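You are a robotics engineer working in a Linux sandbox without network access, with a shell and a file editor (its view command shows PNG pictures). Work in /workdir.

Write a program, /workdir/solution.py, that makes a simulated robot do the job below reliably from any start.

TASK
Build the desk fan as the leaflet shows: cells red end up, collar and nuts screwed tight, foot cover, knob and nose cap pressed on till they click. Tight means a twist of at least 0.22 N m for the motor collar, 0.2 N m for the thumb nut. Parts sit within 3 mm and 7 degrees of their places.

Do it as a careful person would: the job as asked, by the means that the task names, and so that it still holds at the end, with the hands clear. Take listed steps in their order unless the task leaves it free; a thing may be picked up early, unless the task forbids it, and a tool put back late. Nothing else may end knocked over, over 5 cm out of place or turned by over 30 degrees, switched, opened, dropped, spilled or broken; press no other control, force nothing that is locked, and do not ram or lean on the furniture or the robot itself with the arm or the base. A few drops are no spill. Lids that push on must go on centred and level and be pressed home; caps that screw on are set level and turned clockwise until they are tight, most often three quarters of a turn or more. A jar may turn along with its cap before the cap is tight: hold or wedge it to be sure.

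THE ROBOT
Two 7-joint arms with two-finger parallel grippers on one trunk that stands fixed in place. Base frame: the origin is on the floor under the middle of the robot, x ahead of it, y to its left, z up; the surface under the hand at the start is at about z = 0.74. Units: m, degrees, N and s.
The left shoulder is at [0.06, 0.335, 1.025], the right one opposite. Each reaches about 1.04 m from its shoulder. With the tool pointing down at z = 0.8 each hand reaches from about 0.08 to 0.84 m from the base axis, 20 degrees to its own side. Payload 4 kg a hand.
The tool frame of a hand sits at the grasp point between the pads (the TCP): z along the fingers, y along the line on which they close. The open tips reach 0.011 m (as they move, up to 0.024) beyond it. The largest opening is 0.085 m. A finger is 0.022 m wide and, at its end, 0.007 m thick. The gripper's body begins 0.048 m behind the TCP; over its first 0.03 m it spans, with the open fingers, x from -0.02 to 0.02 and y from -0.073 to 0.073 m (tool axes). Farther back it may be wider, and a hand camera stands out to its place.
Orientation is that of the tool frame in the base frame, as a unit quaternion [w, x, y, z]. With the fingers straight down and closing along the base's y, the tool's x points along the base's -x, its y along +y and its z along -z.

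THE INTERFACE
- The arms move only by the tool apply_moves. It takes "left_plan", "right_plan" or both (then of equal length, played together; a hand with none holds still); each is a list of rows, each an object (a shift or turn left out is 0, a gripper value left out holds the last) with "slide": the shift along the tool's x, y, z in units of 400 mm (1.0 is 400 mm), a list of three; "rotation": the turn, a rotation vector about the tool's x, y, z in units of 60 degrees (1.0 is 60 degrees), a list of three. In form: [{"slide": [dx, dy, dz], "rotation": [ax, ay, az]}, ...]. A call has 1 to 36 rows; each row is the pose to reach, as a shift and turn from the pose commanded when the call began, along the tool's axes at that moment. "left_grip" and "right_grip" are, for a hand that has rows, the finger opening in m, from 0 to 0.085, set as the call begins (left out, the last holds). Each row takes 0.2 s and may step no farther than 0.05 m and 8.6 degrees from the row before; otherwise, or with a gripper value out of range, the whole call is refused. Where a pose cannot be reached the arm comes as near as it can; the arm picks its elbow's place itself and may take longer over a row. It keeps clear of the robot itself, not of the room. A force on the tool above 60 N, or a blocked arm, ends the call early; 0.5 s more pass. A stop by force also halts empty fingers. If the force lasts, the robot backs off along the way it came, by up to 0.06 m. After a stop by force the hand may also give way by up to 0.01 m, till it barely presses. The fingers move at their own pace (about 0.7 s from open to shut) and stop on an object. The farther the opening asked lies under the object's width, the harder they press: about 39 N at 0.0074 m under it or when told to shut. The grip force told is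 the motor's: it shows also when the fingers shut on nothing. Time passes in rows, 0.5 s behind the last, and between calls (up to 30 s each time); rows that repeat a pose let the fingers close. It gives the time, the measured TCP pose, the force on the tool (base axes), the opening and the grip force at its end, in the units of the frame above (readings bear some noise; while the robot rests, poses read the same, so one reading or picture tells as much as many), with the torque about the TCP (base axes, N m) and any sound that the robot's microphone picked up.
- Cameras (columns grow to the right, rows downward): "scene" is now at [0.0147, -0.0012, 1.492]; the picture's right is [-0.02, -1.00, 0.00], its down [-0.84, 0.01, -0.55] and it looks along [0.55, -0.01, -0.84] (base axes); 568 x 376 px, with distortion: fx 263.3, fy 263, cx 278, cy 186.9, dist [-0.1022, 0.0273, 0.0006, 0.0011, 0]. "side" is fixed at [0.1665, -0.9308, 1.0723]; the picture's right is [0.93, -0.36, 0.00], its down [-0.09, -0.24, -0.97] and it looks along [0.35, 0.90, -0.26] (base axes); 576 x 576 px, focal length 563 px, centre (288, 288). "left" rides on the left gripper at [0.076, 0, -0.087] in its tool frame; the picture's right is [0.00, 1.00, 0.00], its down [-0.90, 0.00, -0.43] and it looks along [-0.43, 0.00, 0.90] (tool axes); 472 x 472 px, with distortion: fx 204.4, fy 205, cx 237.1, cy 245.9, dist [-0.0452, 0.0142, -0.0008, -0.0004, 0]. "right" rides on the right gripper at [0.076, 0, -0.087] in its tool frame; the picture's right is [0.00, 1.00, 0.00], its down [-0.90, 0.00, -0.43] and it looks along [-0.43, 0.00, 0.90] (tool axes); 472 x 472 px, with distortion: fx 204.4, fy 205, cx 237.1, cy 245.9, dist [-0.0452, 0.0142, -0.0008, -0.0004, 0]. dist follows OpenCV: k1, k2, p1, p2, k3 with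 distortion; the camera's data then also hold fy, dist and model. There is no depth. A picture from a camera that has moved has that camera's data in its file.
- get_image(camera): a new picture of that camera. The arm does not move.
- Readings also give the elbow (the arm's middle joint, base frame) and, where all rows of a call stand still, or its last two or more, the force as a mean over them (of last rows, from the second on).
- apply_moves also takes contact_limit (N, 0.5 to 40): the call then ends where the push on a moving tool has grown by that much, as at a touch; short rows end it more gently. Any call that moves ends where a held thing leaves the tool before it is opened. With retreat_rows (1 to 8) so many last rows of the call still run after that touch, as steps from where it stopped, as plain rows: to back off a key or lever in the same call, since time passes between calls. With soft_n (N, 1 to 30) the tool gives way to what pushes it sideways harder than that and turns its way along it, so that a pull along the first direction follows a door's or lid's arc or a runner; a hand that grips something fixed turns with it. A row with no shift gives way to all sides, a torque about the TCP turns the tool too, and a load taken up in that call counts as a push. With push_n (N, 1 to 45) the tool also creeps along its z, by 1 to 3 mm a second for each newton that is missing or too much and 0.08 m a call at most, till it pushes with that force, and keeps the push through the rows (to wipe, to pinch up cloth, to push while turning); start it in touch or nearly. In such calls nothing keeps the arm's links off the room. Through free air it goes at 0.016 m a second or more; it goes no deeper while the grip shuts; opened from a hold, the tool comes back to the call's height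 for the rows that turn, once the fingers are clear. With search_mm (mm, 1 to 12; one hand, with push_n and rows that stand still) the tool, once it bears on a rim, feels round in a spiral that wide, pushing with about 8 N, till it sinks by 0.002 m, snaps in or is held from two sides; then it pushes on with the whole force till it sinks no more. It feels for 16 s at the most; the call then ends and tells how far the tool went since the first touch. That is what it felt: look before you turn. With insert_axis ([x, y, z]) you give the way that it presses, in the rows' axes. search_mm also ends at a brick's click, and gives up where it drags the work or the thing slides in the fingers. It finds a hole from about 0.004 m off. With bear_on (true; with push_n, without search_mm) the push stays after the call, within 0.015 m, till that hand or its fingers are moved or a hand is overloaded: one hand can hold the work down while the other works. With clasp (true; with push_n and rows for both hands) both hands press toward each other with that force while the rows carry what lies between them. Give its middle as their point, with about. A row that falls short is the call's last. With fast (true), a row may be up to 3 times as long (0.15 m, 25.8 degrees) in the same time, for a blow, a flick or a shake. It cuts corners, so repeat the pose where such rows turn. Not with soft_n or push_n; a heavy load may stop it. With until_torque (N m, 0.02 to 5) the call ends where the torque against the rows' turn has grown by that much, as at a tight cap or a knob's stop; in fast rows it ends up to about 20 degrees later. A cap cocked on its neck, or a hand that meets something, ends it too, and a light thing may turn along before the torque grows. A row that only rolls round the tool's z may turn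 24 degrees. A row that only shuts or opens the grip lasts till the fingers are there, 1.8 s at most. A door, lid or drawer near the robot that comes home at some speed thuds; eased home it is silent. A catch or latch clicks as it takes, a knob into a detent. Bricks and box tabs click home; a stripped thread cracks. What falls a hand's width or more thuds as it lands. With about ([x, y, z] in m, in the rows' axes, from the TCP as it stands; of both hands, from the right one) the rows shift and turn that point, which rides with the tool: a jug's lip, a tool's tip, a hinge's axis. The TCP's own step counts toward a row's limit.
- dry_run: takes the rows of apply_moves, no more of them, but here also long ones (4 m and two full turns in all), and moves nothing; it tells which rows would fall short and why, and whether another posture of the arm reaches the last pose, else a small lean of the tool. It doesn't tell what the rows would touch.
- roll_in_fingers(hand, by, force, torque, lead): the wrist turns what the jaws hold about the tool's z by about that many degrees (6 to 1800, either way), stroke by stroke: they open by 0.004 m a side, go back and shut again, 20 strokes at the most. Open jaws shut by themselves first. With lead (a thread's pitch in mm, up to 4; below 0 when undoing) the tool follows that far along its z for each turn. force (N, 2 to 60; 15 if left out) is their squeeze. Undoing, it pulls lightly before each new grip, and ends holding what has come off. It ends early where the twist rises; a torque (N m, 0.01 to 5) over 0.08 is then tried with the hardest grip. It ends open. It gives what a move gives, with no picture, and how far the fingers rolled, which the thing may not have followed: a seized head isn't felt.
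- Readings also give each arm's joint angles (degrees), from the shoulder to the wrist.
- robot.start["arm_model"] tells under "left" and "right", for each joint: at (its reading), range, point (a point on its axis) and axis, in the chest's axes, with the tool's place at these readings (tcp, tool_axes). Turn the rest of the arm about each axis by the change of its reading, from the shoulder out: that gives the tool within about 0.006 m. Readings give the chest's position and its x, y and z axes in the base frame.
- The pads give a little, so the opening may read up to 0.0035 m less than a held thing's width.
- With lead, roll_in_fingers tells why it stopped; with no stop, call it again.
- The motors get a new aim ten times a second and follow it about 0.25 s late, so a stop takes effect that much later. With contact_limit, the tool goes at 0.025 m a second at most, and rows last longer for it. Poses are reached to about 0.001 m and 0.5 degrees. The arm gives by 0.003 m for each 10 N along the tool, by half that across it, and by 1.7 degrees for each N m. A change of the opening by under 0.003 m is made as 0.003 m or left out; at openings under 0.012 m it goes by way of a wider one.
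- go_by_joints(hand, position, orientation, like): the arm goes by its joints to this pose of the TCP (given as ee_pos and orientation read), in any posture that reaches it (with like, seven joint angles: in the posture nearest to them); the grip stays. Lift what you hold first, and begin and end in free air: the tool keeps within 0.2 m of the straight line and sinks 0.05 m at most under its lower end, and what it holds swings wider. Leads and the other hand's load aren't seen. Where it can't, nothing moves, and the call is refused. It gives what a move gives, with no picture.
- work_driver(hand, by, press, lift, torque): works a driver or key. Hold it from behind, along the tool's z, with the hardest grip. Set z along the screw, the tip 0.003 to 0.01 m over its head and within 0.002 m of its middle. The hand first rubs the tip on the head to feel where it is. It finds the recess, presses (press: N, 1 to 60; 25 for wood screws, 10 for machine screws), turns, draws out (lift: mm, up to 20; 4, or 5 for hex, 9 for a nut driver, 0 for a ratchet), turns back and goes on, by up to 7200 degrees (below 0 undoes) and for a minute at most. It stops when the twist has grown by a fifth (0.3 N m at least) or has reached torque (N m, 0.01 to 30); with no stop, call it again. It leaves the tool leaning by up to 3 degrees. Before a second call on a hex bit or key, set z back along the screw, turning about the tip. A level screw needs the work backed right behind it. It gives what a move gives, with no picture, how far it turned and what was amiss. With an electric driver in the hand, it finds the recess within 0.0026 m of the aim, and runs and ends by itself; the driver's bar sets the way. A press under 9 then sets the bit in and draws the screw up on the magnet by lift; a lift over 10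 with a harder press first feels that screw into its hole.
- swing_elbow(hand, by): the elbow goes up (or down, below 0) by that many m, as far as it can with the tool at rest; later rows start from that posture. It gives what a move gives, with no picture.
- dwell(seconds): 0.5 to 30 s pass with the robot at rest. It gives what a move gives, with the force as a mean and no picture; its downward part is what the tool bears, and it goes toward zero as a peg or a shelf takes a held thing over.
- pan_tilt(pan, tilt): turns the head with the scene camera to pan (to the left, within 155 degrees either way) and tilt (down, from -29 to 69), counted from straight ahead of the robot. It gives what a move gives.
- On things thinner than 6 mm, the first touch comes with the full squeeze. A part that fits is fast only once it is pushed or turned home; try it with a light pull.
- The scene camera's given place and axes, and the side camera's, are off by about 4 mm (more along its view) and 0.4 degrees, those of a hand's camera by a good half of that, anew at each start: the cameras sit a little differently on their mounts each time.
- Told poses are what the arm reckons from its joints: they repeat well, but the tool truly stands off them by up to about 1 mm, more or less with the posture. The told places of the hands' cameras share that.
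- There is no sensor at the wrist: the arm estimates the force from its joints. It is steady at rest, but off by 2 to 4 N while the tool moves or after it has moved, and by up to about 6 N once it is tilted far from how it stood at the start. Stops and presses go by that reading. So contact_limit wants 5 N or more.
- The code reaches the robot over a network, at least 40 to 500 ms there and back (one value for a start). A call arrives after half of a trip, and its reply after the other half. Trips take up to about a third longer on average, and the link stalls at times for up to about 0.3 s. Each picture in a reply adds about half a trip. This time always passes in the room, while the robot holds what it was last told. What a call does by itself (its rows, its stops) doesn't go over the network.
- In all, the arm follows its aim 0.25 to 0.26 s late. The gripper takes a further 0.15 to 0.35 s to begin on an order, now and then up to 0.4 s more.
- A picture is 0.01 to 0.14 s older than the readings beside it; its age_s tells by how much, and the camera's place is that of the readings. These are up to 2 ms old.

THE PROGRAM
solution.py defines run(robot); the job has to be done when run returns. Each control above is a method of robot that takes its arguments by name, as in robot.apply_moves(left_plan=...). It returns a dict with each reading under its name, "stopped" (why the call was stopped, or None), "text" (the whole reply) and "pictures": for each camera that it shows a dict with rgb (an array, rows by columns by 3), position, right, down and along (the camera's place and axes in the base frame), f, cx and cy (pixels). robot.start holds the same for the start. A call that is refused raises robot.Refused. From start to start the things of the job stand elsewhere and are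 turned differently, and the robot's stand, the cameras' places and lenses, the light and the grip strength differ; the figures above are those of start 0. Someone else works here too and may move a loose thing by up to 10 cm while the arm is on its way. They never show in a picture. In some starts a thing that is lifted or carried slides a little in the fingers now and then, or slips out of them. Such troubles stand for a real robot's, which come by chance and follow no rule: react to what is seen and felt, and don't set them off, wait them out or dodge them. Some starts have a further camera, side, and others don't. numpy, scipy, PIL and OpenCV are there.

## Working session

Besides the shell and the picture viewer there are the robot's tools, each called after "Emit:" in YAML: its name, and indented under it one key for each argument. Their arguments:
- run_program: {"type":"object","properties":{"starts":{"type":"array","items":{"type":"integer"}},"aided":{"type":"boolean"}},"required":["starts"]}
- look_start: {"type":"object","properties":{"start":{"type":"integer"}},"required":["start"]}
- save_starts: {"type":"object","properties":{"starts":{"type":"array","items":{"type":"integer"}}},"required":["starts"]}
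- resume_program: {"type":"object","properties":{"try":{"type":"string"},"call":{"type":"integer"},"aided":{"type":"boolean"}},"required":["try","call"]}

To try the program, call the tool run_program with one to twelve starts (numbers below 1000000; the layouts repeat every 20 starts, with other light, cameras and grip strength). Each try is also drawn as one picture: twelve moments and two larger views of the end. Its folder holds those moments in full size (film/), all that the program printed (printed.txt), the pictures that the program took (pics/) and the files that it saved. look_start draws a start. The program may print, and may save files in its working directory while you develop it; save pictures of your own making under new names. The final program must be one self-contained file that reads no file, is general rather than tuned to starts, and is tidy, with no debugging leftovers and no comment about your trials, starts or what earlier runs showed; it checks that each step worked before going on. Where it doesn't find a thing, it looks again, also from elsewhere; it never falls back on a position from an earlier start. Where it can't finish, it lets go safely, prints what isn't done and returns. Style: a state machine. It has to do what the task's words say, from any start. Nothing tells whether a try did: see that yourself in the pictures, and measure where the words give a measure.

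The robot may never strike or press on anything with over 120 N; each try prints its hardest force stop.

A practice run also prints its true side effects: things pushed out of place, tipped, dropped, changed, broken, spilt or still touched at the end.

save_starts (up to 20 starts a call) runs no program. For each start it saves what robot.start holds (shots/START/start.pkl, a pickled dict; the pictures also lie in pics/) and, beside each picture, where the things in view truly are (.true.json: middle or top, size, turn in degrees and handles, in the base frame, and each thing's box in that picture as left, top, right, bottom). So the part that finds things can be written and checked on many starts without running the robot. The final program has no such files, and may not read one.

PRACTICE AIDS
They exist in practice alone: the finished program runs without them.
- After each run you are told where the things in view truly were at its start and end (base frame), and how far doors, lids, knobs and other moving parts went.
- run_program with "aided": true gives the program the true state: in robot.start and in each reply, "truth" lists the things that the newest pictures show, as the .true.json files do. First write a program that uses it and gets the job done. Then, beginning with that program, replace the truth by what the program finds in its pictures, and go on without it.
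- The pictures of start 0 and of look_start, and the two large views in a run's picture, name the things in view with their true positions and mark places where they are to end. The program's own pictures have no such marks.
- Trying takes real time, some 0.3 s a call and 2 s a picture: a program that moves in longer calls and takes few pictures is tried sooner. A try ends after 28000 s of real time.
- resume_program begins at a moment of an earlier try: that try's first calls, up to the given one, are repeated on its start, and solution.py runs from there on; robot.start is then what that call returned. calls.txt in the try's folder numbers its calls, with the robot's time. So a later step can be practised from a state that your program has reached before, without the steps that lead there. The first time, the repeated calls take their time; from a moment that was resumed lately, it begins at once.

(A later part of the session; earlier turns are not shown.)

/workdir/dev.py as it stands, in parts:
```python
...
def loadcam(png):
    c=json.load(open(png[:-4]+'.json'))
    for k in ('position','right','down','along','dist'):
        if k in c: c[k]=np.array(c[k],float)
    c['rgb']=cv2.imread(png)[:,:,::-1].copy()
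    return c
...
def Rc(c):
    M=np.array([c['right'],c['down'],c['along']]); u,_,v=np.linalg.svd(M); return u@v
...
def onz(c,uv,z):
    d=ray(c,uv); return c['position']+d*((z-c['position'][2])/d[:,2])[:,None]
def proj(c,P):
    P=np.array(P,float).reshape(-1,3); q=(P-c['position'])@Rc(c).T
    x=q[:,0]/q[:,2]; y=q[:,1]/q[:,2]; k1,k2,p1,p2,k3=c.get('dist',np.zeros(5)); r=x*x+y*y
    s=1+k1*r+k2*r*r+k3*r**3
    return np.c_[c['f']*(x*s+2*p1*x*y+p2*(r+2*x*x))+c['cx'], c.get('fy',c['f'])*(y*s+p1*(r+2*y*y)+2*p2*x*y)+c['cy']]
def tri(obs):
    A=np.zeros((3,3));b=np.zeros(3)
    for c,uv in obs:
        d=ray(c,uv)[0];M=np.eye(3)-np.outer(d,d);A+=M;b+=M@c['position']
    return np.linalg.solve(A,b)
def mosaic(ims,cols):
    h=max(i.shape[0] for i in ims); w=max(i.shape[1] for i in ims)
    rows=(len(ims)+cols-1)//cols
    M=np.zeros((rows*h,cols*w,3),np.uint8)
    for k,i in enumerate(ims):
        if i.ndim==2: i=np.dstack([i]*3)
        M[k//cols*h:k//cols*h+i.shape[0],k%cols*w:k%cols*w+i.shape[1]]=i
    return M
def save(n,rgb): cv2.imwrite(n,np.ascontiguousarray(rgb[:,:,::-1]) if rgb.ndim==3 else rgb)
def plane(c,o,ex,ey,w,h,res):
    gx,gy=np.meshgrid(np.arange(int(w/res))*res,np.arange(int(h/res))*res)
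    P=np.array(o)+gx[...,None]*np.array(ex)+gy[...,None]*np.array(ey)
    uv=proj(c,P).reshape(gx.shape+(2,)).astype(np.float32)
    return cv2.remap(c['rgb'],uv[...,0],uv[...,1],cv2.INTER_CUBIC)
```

View /workdir/v/a.png

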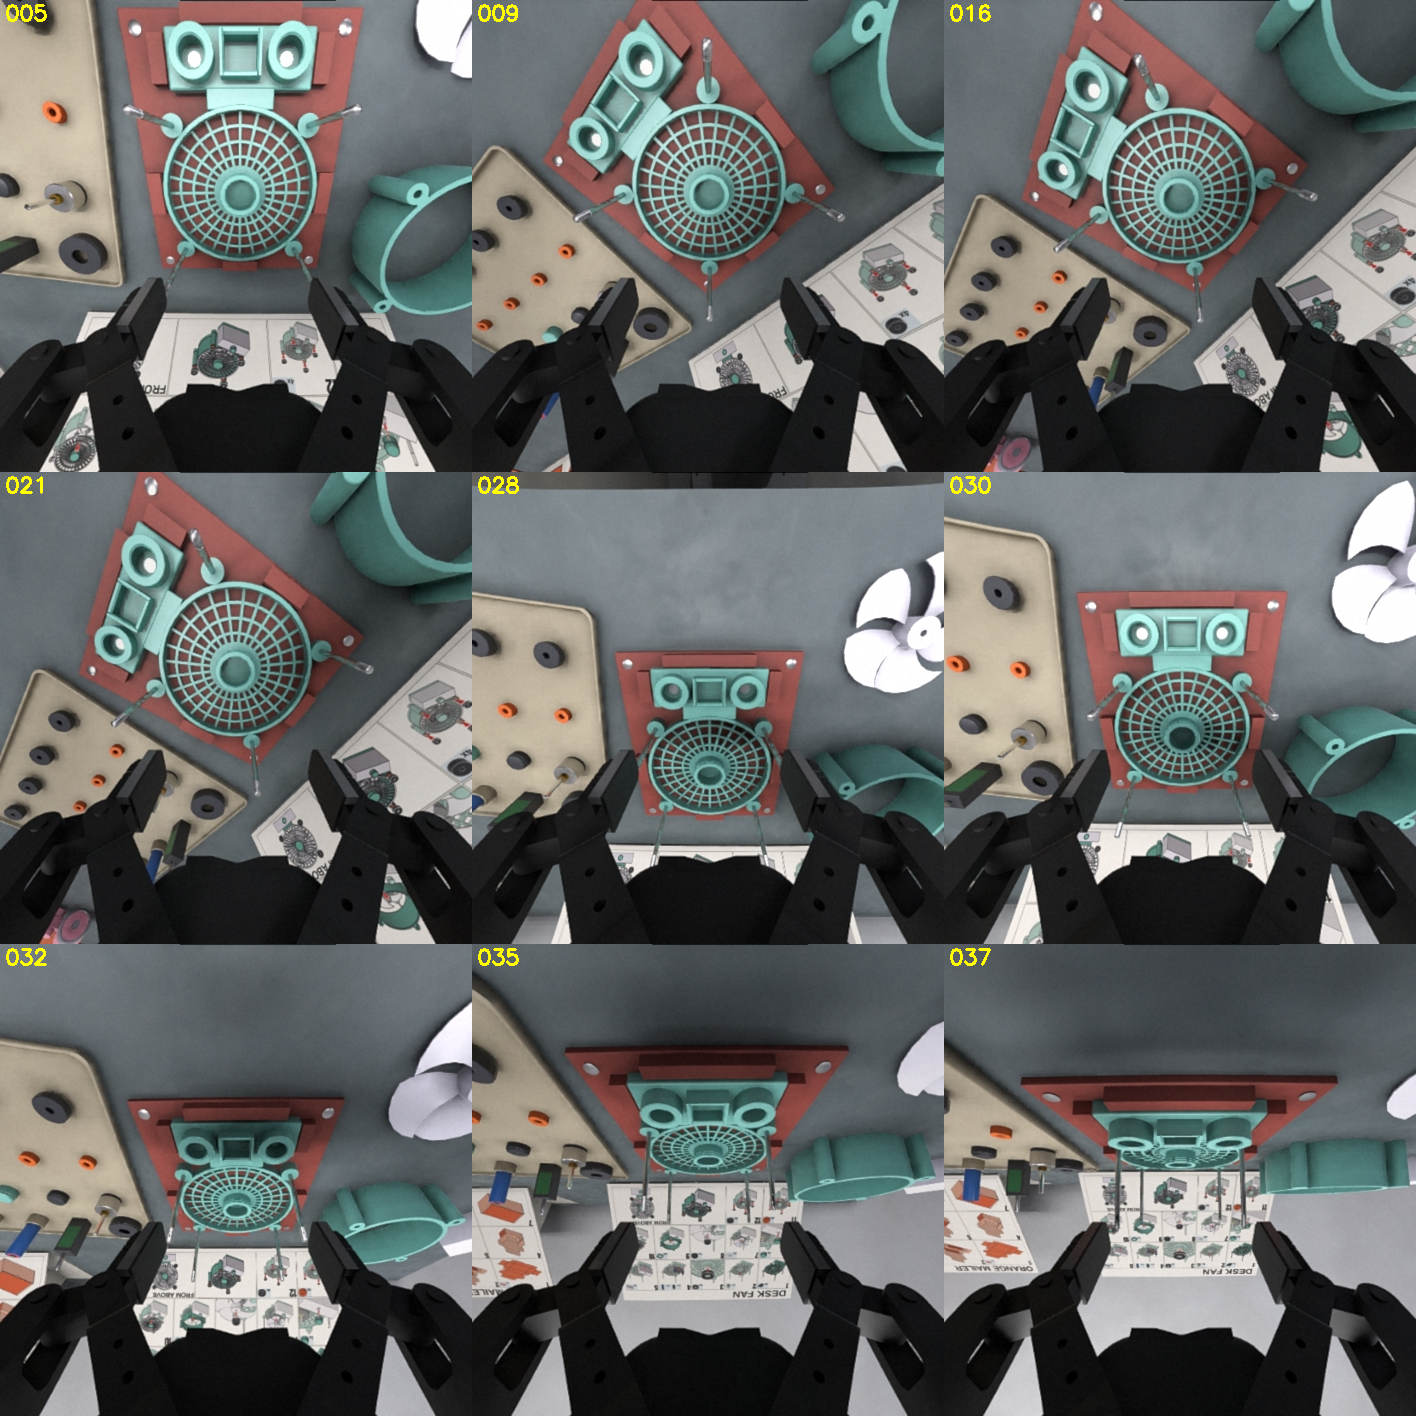

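View /workdir/v/b.png

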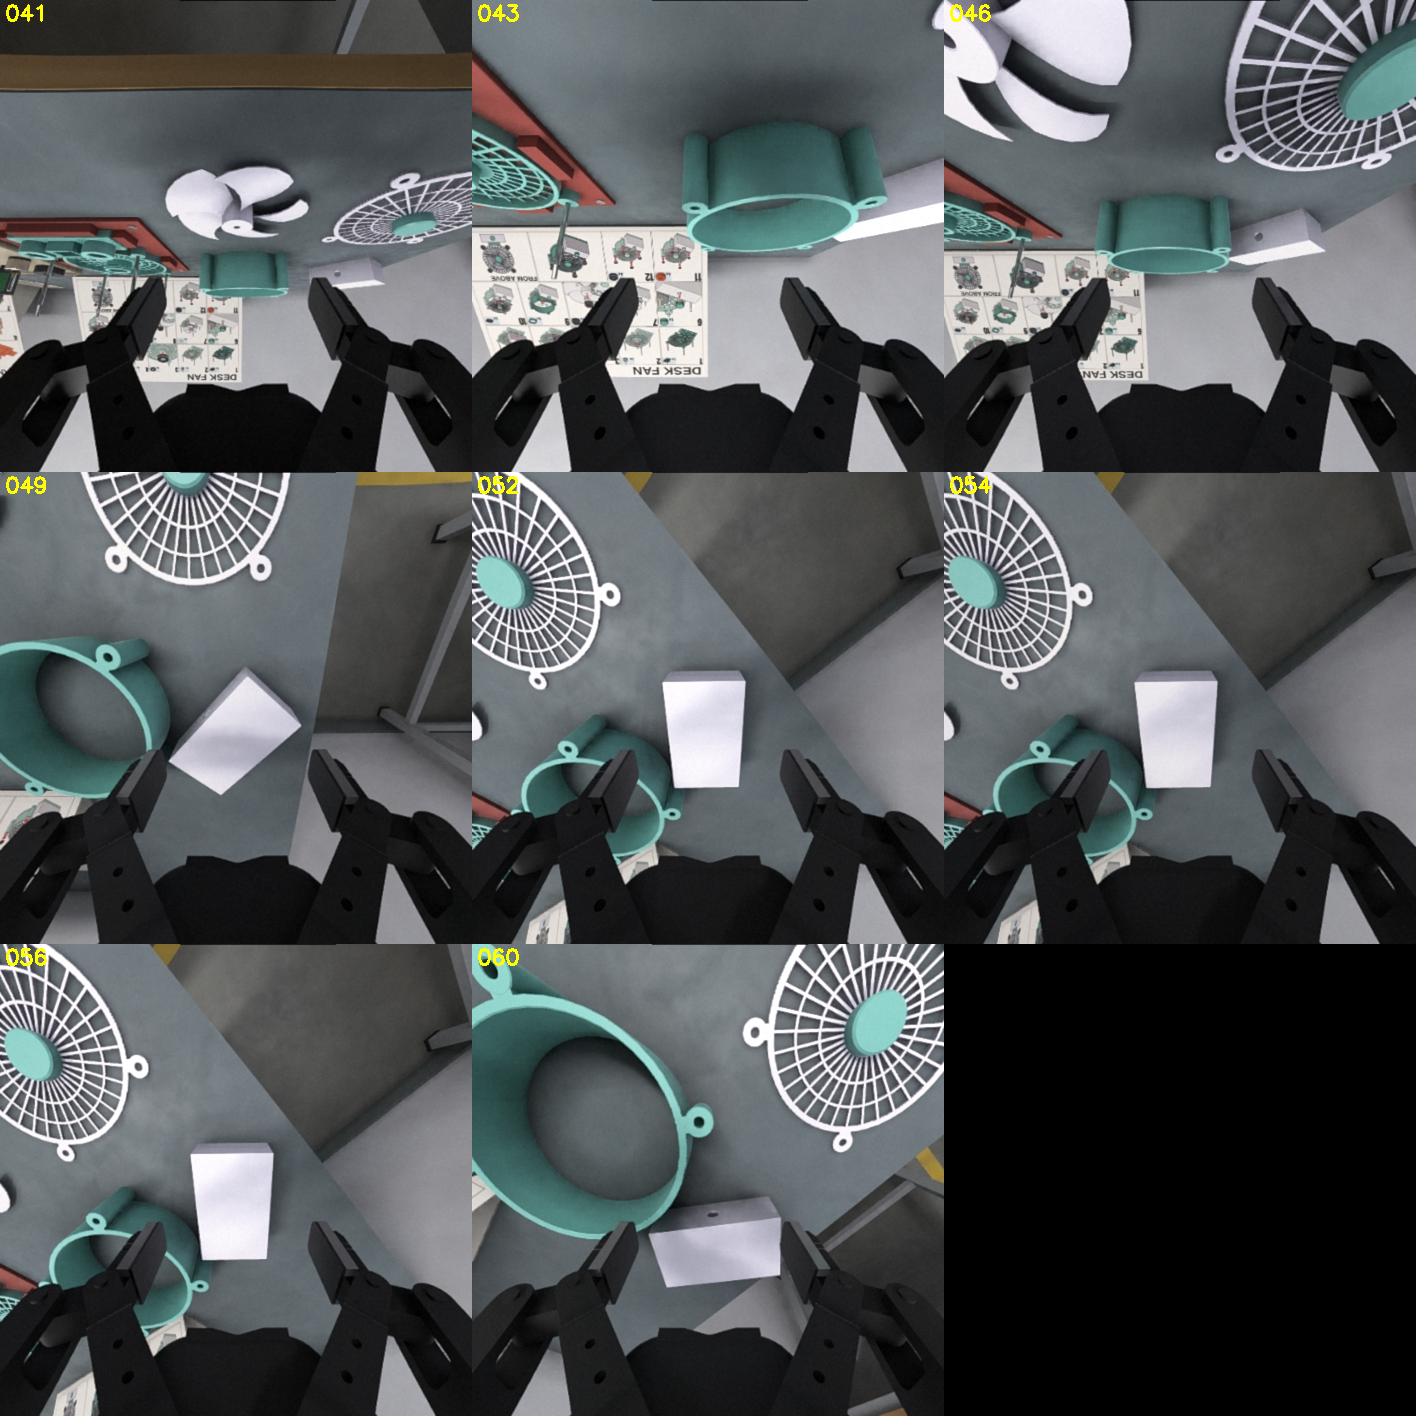

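View /workdir/v/c.png

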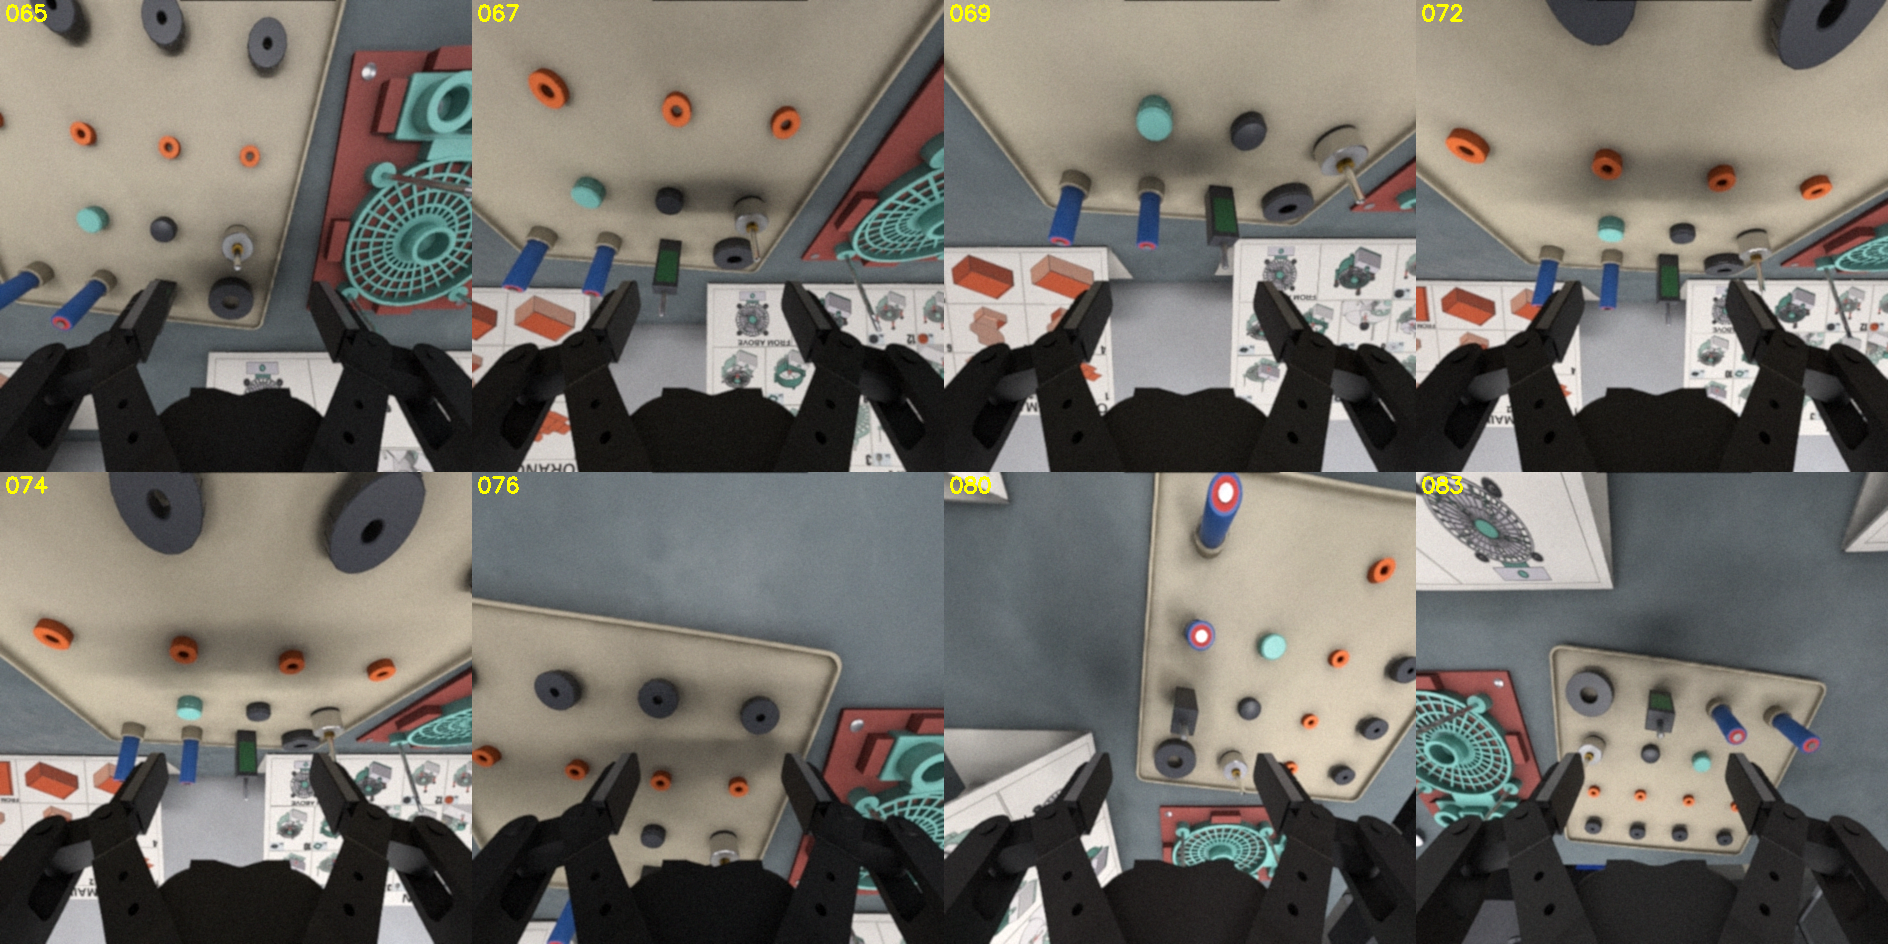

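```bash
cd /workdir
python3 -c "
from dev import *
import glob
for i in range(20):
    c=loadcam(f'shots/{i}/pics/000_left.png'); 
    out=[]
    for cam in ('scene','left','right'):
        c=loadcam(f'shots/{i}/pics/000_{cam}.png')
        res=0.002
        im=plane(c,[0.3,-0.45,0.748],[1,0,0],[0,1,0],0.6,0.6,res).astype(float)
        r,g,b=im[...,0],im[...,1],im[...,2]
        m=((r>1.35*g)&(r>1.3*b)&(g<1.25*b)&(r>50)).astype(np.uint8)
        m=cv2.morphologyEx(m,cv2.MORPH_CLOSE,np.ones((15,15)))
        n,l,st,ce=cv2.connectedComponentsWithStats(m)
        k=1+np.argmax(st[1:,4]); pts=np.argwhere(l==k)[:,::-1].astype(np.float32)
        (cx,cy),(w,h),a=cv2.minAreaRect(pts)
        out.append((round(0.3+cx*res,3),round(-0.45+cy*res,3),round(w*res,3),round(h*res,3),round((a+45)%90-45,1)))
    x,y=out[0][:2]; x+=0.028
    d=lambda p,s: np.hypot(p[0]-0.06,p[1]-s*0.335)
    print(i,out[0],'| centre L %.3f R %.3f'%(d((x,y),1),d((x,y),-1)),'far studs: left one L %.3f R %.3f, right one R %.3f'%(d((x+.06,y+.06),1),d((x+.06,y+.06),-1),d((x+.06,y-.06),-1)))
"
```

```text
0 (0.542, -0.088, 0.24, 0.188, 0.0) | centre L 0.663 R 0.567 far studs: left one L 0.676 R 0.647, right one R 0.600
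1 (0.584, -0.088, 0.188, 0.236, 0.0) | centre L 0.695 R 0.605 far studs: left one L 0.712 R 0.685, right one R 0.640
2 (0.484, -0.087, 0.236, 0.19, 0.0) | centre L 0.618 R 0.516 far studs: left one L 0.627 R 0.598, right one R 0.545
3 (0.645, -0.038, 0.192, 0.246, 0.0) | centre L 0.718 R 0.681 far studs: left one L 0.742 R 0.762, right one R 0.714
4 (0.585, -0.097, 0.238, 0.19, 0.0) | centre L 0.702 R 0.602 far studs: left one L 0.717 R 0.682, right one R 0.638
5 (0.592, -0.04, 0.192, 0.244, 0.0) | centre L 0.674 R 0.633 far studs: left one L 0.695 R 0.714, right one R 0.663
6 (0.638, -0.084, 0.188, 0.232, 0.0) | centre L 0.737 R 0.656 far studs: left one L 0.757 R 0.735, right one R 0.693
7 (0.637, -0.185, 0.19, 0.234, 0.0) | centre L 0.798 R 0.623 far studs: left one L 0.809 R 0.697, right one R 0.671
8 (0.593, -0.139, 0.192, 0.243, -0.7) | centre L 0.734 R 0.594 far studs: left one L 0.746 R 0.672, right one R 0.636
9 (0.539, -0.184, 0.238, 0.188, 0.0) | centre L 0.726 R 0.529 far studs: left one L 0.729 R 0.605, right one R 0.574
10 (0.642, -0.145, 0.19, 0.244, 0.0) | centre L 0.776 R 0.639 far studs: left one L 0.791 R 0.715, right one R 0.682
11 (0.642, 0.013, 0.186, 0.24, 0.0) | centre L 0.690 R 0.702 far studs: left one L 0.719 R 0.784, right one R 0.729
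12 (0.489, -0.14, 0.192, 0.238, 0.0) | centre L 0.659 R 0.497 far studs: left one L 0.663 R 0.576, right one R 0.534
13 (0.583, -0.186, 0.188, 0.238, 0.0) | centre L 0.758 R 0.571 far studs: left one L 0.765 R 0.646, right one R 0.617
14 (0.642, -0.141, 0.19, 0.24, 0.0) | centre L 0.774 R 0.640 far studs: left one L 0.789 R 0.717, right one R 0.683
15 (0.691, -0.045, 0.19, 0.246, 0.0) | centre L 0.761 R 0.720 far studs: left one L 0.787 R 0.800, right one R 0.755
16 (0.636, -0.19, 0.19, 0.241, -0.7) | centre L 0.800 R 0.621 far studs: left one L 0.811 R 0.695, right one R 0.669
17 (0.538, -0.039, 0.19, 0.24, 0.0) | centre L 0.629 R 0.586 far studs: left one L 0.647 R 0.669, right one R 0.613
18 (0.543, -0.191, 0.19, 0.242, 0.0) | centre L 0.733 R 0.531 far studs: left one L 0.737 R 0.606, right one R 0.577
19 (0.591, -0.081, 0.242, 0.19, 0.0) | centre L 0.697 R 0.614 far studs: left one L 0.714 R 0.694, right one R 0.649
```

```bash
cd /workdir; python3 -c "
from dev import *
P='runs/003_start0/pics/'
def cr(f,x0,y0,x1,y1,s=4): return cv2.resize(loadcam(P+f)['rgb'][y0:y1,x0:x1].copy(),None,fx=s,fy=s,interpolation=cv2.INTER_CUBIC)
save('v/a.png',cr('005_left.png',110,0,370,300,4.5))
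save('v/b.png',np.vstack([cr('037_left.png',70,120,400,300,4),cr('035_left.png',75,90,405,290,4)]))
"
```

```text
(no output)
```

View /workdir/v/a.png

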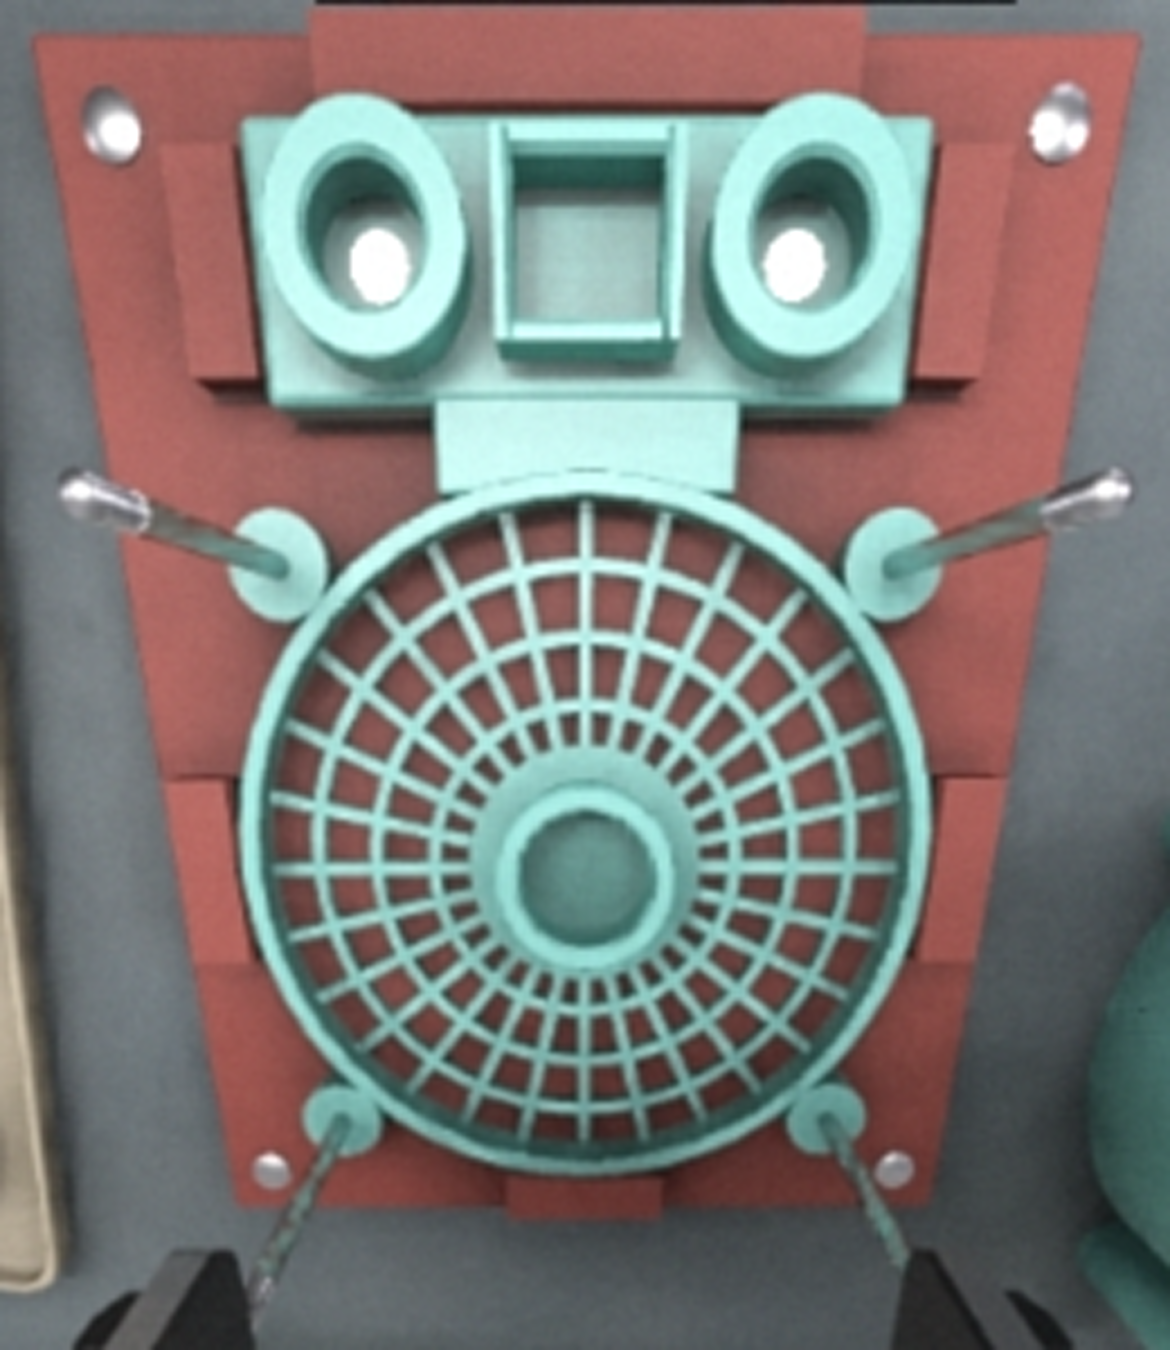

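View /workdir/v/b.png

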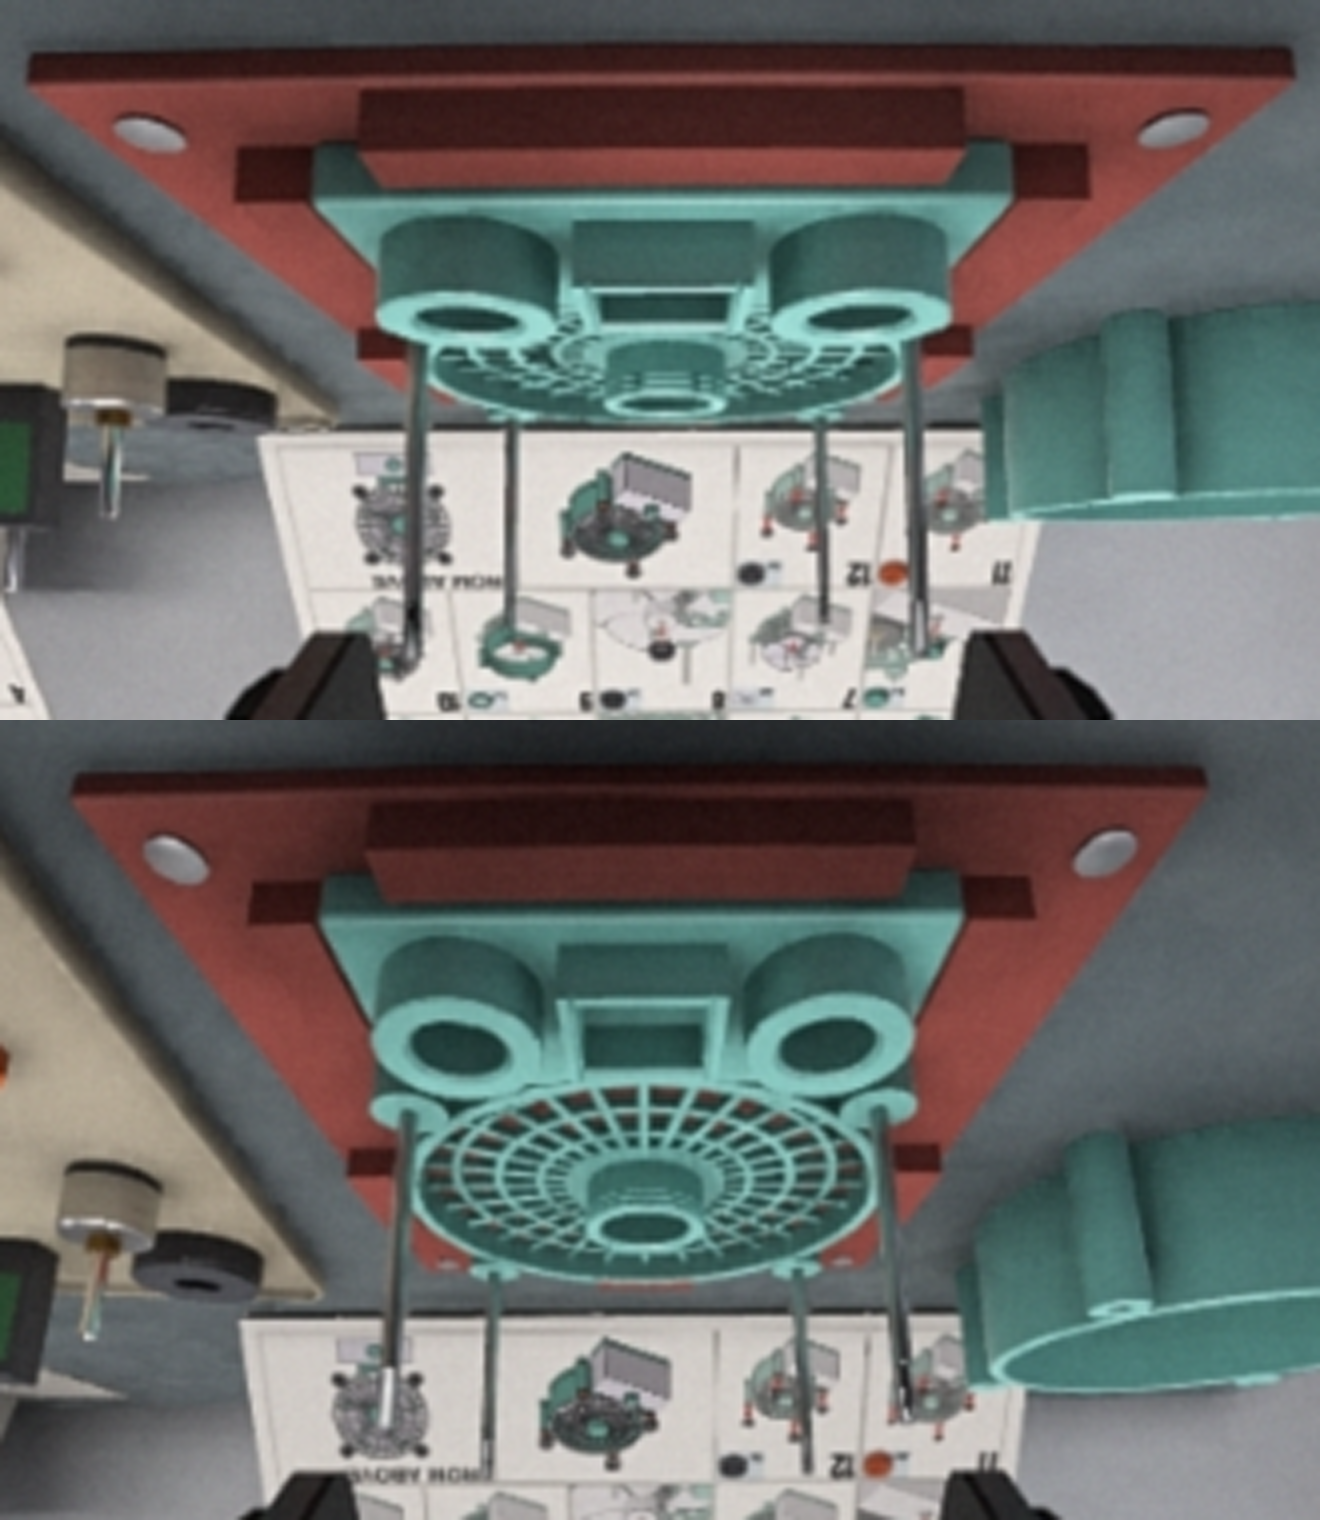

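```bash
cd /workdir; python3 -c "
from dev import *
np.set_printoptions(precision=4,suppress=True)
P='runs/003_start0/pics/'
a=loadcam(P+'005_left.png'); b=loadcam(P+'037_left.png'); c=loadcam(P+'035_left.png')
A=lambda x,y:(a,(110+(x+.5)/4.5-.5,(y+.5)/4.5-.5))
B=lambda x,y:(b,(70+(x+.5)/4-.5,120+(y+.5)/4-.5))
C=lambda x,y:(c,(75+(x+.5)/4-.5,90+(y-720+.5)/4-.5))
T=lambda n,*o: print(n,tri(o))
T('plate corner -y',A(32,36),B(27,80),C(73,796))
T('plate corner +y',A(1141,36),B(1295,75),C(1207,787))
T('bolt',A(112,125),B(150,133),C(176,860))
T('bolt',A(1060,122),B(1174,128),C(1105,853))
T('foot corner',A(242,117),B(314,203),C(322,918))
T('foot corner',A(935,117),B(1014,197),C(964,912))
T('sock',A(365,232),B(467,317),C(457,1044))
T('sock',A(815,232),B(862,316),C(830,1040))
T('cup',A(586,877),B(665,402),C(646,1226))
T('boss',A(279,565),C(408,1111))
T('boss',A(895,565),C(878,1108))
T('boss',A(342,1118),B(512,416),C(495,1270))
T('boss',A(827,1118),B(820,414),C(797,1268))
T('tip',A(78,488),B(410,660),C(385,1422))
T('tip',A(1113,488),B(922,655),C(908,1415))
T('pocket',A(490,124),B(570,283),C(556,1000))
T('pocket',A(690,124),B(757,283),C(732,998))
T('block',A(308,8),B(358,151),C(367,850))
for n,p,z in (('plate far',(238,1205),0.746),('plate far',(932,1205),0.746),('foot',(272,404),0.758),('foot',(905,404),0.758),('ring',(240,840),0.758),('ring',(932,840),0.758),('ring',(586,468),0.758),('ring',(586,1175),0.758),('pocket',(497,340),0.77),('pocket',(682,340),0.77)):
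    print(n,onz(*A(*p),z))
"
```

```text
plate corner -y [ 0.4202 -0.1848  0.7448]
plate corner +y [0.4201 0.0051 0.7441]
bolt [ 0.4318 -0.1732  0.7468]
bolt [ 0.4314 -0.0068  0.7463]
foot corner [ 0.4352 -0.1472  0.7572]
foot corner [ 0.435  -0.0321  0.7564]
sock [ 0.4543 -0.1262  0.7703]
sock [ 0.4542 -0.0532  0.77  ]
cup [ 0.5594 -0.0898  0.7645]
boss [ 0.5004 -0.1496  0.7574]
boss [ 0.5004 -0.0299  0.7573]
boss [ 0.6197 -0.1496  0.7574]
boss [ 0.62   -0.0299  0.757 ]
tip [ 0.4997 -0.1495  0.8374]
tip [ 0.4997 -0.0296  0.8366]
pocket [ 0.4413 -0.1055  0.7694]
pocket [ 0.4413 -0.0739  0.7693]
block [ 0.4219 -0.1349  0.7557]
plate far [[ 0.6519 -0.1839  0.746 ]]
plate far [[0.652  0.0071 0.746 ]]
foot [[ 0.4747 -0.1469  0.758 ]]
foot [[ 0.4745 -0.0311  0.758 ]]
ring [[ 0.5526 -0.164   0.758 ]]
ring [[ 0.5524 -0.0139  0.758 ]]
ring [[ 0.4849 -0.0894  0.758 ]]
ring [[ 0.6355 -0.0885  0.758 ]]
pocket [[ 0.4686 -0.1046  0.77  ]]
pocket [[ 0.4686 -0.0736  0.77  ]]
```

```bash
cd /workdir; mkdir -p src; cat > geo.py <<'EOF'
# dev tool: fit free geometry + hand-eye to edges in many views
from dev import *
from scipy.spatial.transform import Rotation as Rot
from scipy.ndimage import gaussian_filter1d
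def fixcam(c,d):
    c=dict(c); R=Rc(c); c['position']=c['position']+R.T@d[:3]; R=Rot.from_rotvec(d[3:]).as_matrix().T@R
    c['right'],c['down'],c['along']=R; return c
def hidden(P,eye,solids,eps=0.0006):
    D=eye-P; L=np.linalg.norm(D,axis=1); D=D/L[:,None]; out=np.zeros(len(P),bool)
    D=np.where(abs(D)<1e-9,1e-9,D)
    def disc(x,y,r):
        ox,oy=P[:,0]-x,P[:,1]-y; a=D[:,0]**2+D[:,1]**2; b=ox*D[:,0]+oy*D[:,1]; q=b*b-a*(ox*ox+oy*oy-r*r); s=np.sqrt(np.maximum(q,0))
        return (-b-s)/a,(-b+s)/a
    for s in solids:
        if s[0]=='box':
            lo=np.array(s[1::2][:3])+2e-4; hi=np.array(s[2::2][:3])-2e-4
            a=(lo-P)/D;b=(hi-P)/D; t0=np.minimum(a,b).max(1); t1=np.maximum(a,b).min(1)
            out|=t1>np.maximum(t0,0)+1e-5
        else:
            _,x,y,z0,z1,r,ri=s[:7]
            a=(z0+2e-4-P[:,2])/D[:,2];b=(z1-2e-4-P[:,2])/D[:,2]; c0,c1=disc(x,y,r-2e-4)
            t0=np.maximum(np.maximum(np.minimum(a,b),c0),0); t1=np.minimum(np.maximum(a,b),c1); h=t1>t0+1e-5
            if ri>0:
                i0,i1=disc(x,y,ri+2e-4); h&=~((i0<=t0)&(i1>=t1))
            out|=h
    return out
def edges(solids,eye,counts=None):
    P=[];T=[];I=[];cs=[];k=0
    def n_(L):
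        nonlocal k
        n=counts[k] if counts else max(3,int(L/0.002)); k+=1; cs.append(n); return n
    def seg(a,b,i):
        a=np.array(a);b=np.array(b);n=n_(np.linalg.norm(b-a)); u=(np.arange(n)+1)/(n+1)
        P.append(a+u[:,None]*(b-a));T.append(np.tile((b-a)/np.linalg.norm(b-a),(n,1)));I.append(np.full(n,i))
    def circ(x,y,z,r,i):
        n=n_(max(6.28*r,0.04)); a=np.arange(n)*2*np.pi/n
        P.append(np.c_[x+r*np.cos(a),y+r*np.sin(a),np.full(n,z)]);T.append(np.c_[-np.sin(a),np.cos(a),0*a]);I.append(np.full(n,i))
    for i,s in enumerate(solids):
        f=s[7] if len(s)>7 else 'tsb'
        if s[0]=='box':
            _,x0,x1,y0,y1,z0,z1=s[:7]; c=[(x0,y0),(x1,y0),(x1,y1),(x0,y1)]
            for j in range(4):
                if 't' in f: seg((*c[j],z1),(*c[j-1],z1),i)
                if 'b' in f: seg((*c[j],z0),(*c[j-1],z0),i)
                if 's' in f: seg((*c[j],z0),(*c[j],z1),i)
        else:
            _,x,y,z0,z1,r,ri=s[:7]
            if 't' in f or 'o' in f: circ(x,y,z1,r,i)
            if 'b' in f: circ(x,y,z0,r,i)
            if ri>0 and ('t' in f or 'i' in f): circ(x,y,z1,ri,i)
            if 's' in f:
                d=np.hypot(eye[0]-x,eye[1]-y); a=np.arctan2(eye[1]-y,eye[0]-x); h=np.arccos(min(1,r/d))
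                for b in (a-h,a+h): seg((x+r*np.cos(b),y+r*np.sin(b),z0),(x+r*np.cos(b),y+r*np.sin(b),z1),i)
    return np.vstack(P),np.vstack(T),np.concatenate(I),cs
GM=np.zeros((472,472),np.uint8)
cv2.fillPoly(GM,[np.array([(0,365),(50,335),(90,330),(145,272),(175,272),(175,378),(300,378),(300,272),(332,272),(385,330),(425,335),(472,365),(472,472),(0,472)])],1)
GM[:5]=1;GM[:,:4]=1;GM[:,-4:]=1
def measure(img,uv,n,reach):
    s=np.arange(-reach-2,reach+2.01,0.5); t=np.c_[-n[:,1],n[:,0]]; pr=0
    for o in (-1,0,1):
        q=(uv+o*t)[:,None,:]+s[None,:,None]*n[:,None,:]; q=q.astype(np.float32)
        pr=pr+cv2.remap(img,q[...,0],q[...,1],cv2.INTER_CUBIC,borderMode=cv2.BORDER_REPLICATE)/3
    g=np.linalg.norm(gaussian_filter1d(pr,1.0,axis=1,order=1),axis=2)*2
    pk=np.zeros_like(g); pk[:,1:-1]=(g[:,1:-1]>=g[:,:-2])&(g[:,1:-1]>g[:,2:]); pk[:,abs(s)>reach]=0
    sc=pk*g*np.exp(-0.5*(s/(0.6*reach))**2); k=np.clip(sc.argmax(1),1,len(s)-2); r=np.arange(len(k))
    a,b,c=g[r,k-1],g[r,k],g[r,k+1]
    return s[k]+0.25*(a-c)/np.minimum(a-2*b+c,-1e-6), np.where(sc.max(1)>0,np.clip((b-4)/20,0,1),0)
def solve(cams,model,p0,sig,eye0=None,eyesig=None,viewsig=None,reaches=(4,3,2,2,1.5,1.5),draw=None):
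    names=list(p0); x=np.r_[[p0[k] for k in names],np.zeros(6) if eye0 is None else eye0,np.zeros(6*len(cams))]; xp=x.copy(); m=len(names)
    sg=np.r_[[sig.get(k,sig['*']) for k in names],[0.003]*3+[0.005]*3 if eyesig is None else eyesig,([1e-6]*6 if viewsig is None else viewsig)*len(cams)]
    imgs=[c['rgb'].astype(np.float32) for c in cams]
    def pts(x,i,counts=None):
        c=fixcam(cams[i],x[m:m+6]+x[m+6+6*i:m+12+6*i]); R,t,sol=model(dict(zip(names,x[:m])))
        eye=R.T@(c['position']-t); P,T,I,cs=edges(sol,eye,counts); return c,R,t,sol,eye,P,T,I,cs
    for reach in reaches:
        H=np.diag(1/sg**2); g=(xp-x)/sg**2; st=[]; dr=[]
        for i in range(len(cams)):
            c,R,t,sol,eye,P,T,I,cs=pts(x,i)
            uv=proj(c,P@R.T+t); tt=proj(c,(P+1e-4*T)@R.T+t)-uv; tt/=np.linalg.norm(tt,axis=1,keepdims=True)+1e-12; n=np.c_[tt[:,1],-tt[:,0]]
            iu=np.clip(uv.round().astype(int),0,471); ok=~hidden(P,eye,sol)&(GM[iu[:,1],iu[:,0]]==0)
            if ok.sum()<3: continue
            d,w=measure(imgs[i],uv[ok],n[ok],reach); J=np.zeros((ok.sum(),len(x)))
            for j in list(range(m+6)):
                y=x.copy();y[j]+=1e-5; c2,R2,t2,_,_,P2,*_=pts(y,i,cs); J[:,j]=((proj(c2,P2@R2.T+t2)-uv)*n).sum(1)[ok]/1e-5
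            J[:,m+6+6*i:m+12+6*i]=J[:,m:m+6]
            w2=w/(1+(d/(0.25*reach))**2)/0.7**2; H+=J.T@(J*w2[:,None]); g+=J.T@(w2*d); st.append(np.median(abs(d[w>0.3]))); dr.append((i,uv[ok],n[ok],d,w))
        x=x+np.linalg.solve(H,g)
    sd=np.sqrt(np.diag(np.linalg.inv(H)))
    print(' '.join(f'{k}={x[j]*1e3:.2f}({sd[j]*1e3:.2f})' for j,k in enumerate(names)))
    print('eye mm',(x[m:m+3]*1e3).round(2),'deg',np.degrees(x[m+3:m+6]).round(3),'sd',(sd[m:m+6]*1e3).round(2),'res',np.round(st,2))
    if viewsig: print((x[m+6:].reshape(-1,6)*1e3).round(2))
    if draw:
        ims=[]
        for i,uv,n,d,w in dr:
            if i not in draw: continue
            lo=np.maximum(uv.min(0)-8,0).astype(int); hi=(uv.max(0)+8).astype(int); s=min(10,700/max(hi-lo))
            im=cv2.resize(cams[i]['rgb'][lo[1]:hi[1],lo[0]:hi[0]].copy(),None,fx=s,fy=s,interpolation=cv2.INTER_CUBIC)
            for p,dd,ww in zip(uv,d,w): cv2.circle(im,tuple((((p-lo+.5)*s-.5)*16).astype(int).tolist()),20,(255,255,0) if abs(dd)<0.5 and ww>0 else (255,0,255),-1,cv2.LINE_AA,4)
            ims.append(im)
        save('v/a.png',mosaic(ims,2))
    return dict(zip(names,x[:m])),x[m:m+6]
def Rz(a): return Rot.from_euler('z',a).as_matrix()
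EOF
cat > g1.py <<'EOF'
from geo import *
import glob
np.set_printoptions(suppress=True,linewidth=150)
cams=[loadcam(f'runs/003_start0/pics/{k:03d}_left.png') for k in (5,7,9,16,23,25,28,30,32,35,37)]+[loadcam(f'runs/002_start0/pics/{k:03d}_left.png') for k in (25,30,35,37)]
p0=dict(x=0.56,y=-0.09,z=0.74,a=0,jx=0,jy=0,ja=0,px0=-0.14,px1=0.092,py=0.095,pz=0.005,fx0=-0.125,fx1=-0.085,fy=0.058,fz=0.017,sx=-0.105,sy=0.0365,sz=0.030,sr=0.017,sri=0.0105,
 cz=0.025,cr=0.019,cri=0.015,b=0.06,br=0.009,bz=0.017,rr=0.075,rri=0.071,rz=0.017,kx=0.0135,ky=0.0155,kz=0.029,nw=0.025,nz=0.015,bl=0.016,ax=0.012,st=0.0024,stz=0.097)
def model(p):
    g=type('P',(),p)
    s=[('box',g.px0,g.px1,-g.py+g.jy,g.py+g.jy,0,g.pz),('box',g.fx0,g.fx1,-g.fy,g.fy,g.pz,g.fz,'t'),
       ('cyl',0,0,g.pz,g.rz,g.rr,g.rri,'t'),('cyl',0,0,0.009,g.cz,g.cr,g.cri,'t'),('box',g.sx-g.kx,g.sx+g.kx,-g.ky,g.ky,g.fz,g.kz,'t'),('box',-0.085,-0.073,-g.nw,g.nw,g.pz,g.nz,''),
       ('box',-0.138,-0.126,-0.045,0.045,g.pz,g.bl,''),('box',-0.12,-0.09,0.059,0.071,g.pz,g.bl,''),('box',-0.12,-0.09,-0.071,-0.059,g.pz,g.bl,'')]
    for k in (-1,1):
        s.append(('cyl',g.sx,k*g.sy,g.fz,g.sz,g.sr,g.sri,'t'))
        for j in (-1,1): s+= [('cyl',j*g.b,k*g.b,g.pz,g.bz,g.br,0,'t'),('cyl',j*g.b,k*g.b,g.bz,g.stz,0.0025,0,'')]
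    return Rz(g.a),np.array([g.x,g.y,g.z]),s
p,e=solve(cams,model,p0,{'*':0.003,'a':0.02},draw=(0,2,8,9),viewsig=[0.0003]*3+[0.0007]*3)
EOF
time python3 g1.py
```

```text
x=560.73(0.17) y=-88.84(0.24) z=740.69(0.23) a=-2.34(0.69) jx=0.00(3.00) jy=-0.01(0.03) ja=0.00(3.00) px0=-139.94(0.19) px1=91.74(0.14) py=94.69(0.13) pz=4.79(0.05) fx0=-124.77(0.17) fx1=-85.47(0.12) fy=57.73(0.09) fz=16.40(0.07) sx=-104.98(0.15) sy=35.94(0.06) sz=30.86(0.08) sr=16.16(0.03) sri=9.66(0.03) cz=24.58(0.10) cr=18.75(0.04) cri=14.43(0.04) b=59.57(0.09) br=9.52(0.03) bz=17.25(0.09) rr=74.91(0.10) rri=70.91(0.10) rz=16.87(0.08) kx=13.62(0.04) ky=15.64(0.04) kz=29.33(0.09) nw=25.00(3.00) nz=15.00(3.00) bl=16.00(3.00) ax=12.00(3.00) st=2.40(3.00) stz=97.00(3.00)
eye mm [0.79 1.07 1.34] deg [ 0.201 -0.113  0.266] sd [0.25 0.21 0.37 0.39 0.5  0.6 ] res [0.12 0.13 0.12 0.12 0.12 0.12 0.17 0.14 0.16 0.23 0.25 0.13 0.13 0.15 0.16]
[[-0.16 -0.02 -0.02  0.42 -0.11 -0.67]
 [-0.18  0.12  0.1   0.13  0.43 -0.73]
 [-0.26  0.06  0.08  0.07 -0.55 -0.09]
 [-0.22  0.16  0.15 -0.14 -0.82  0.47]
 [-0.45  0.29  0.01 -0.18 -0.82  0.35]
 [-0.14  0.06 -0.21 -0.   -0.01 -0.11]
 [ 0.29 -0.13  0.26  0.05  0.47 -0.16]
 [-0.02 -0.34 -0.16  0.09  0.11 -0.25]
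 [ 0.45  0.06 -0.1  -0.3   0.79  0.4 ]
 [ 0.74 -0.34  0.04 -0.4   0.74  0.89]
 [ 0.68 -0.18  0.4  -0.13  0.52  0.76]
 [-0.18  0.13 -0.22  0.1  -0.22  0.09]
 [-0.15  0.   -0.25  0.27 -0.2   0.26]
 [-0.12 -0.16  0.02  0.34 -0.07 -0.48]
 [-0.28  0.29 -0.11 -0.24 -0.3  -0.64]]
real	0m5.611s
user	0m10.262s
sys	0m0.164s
```

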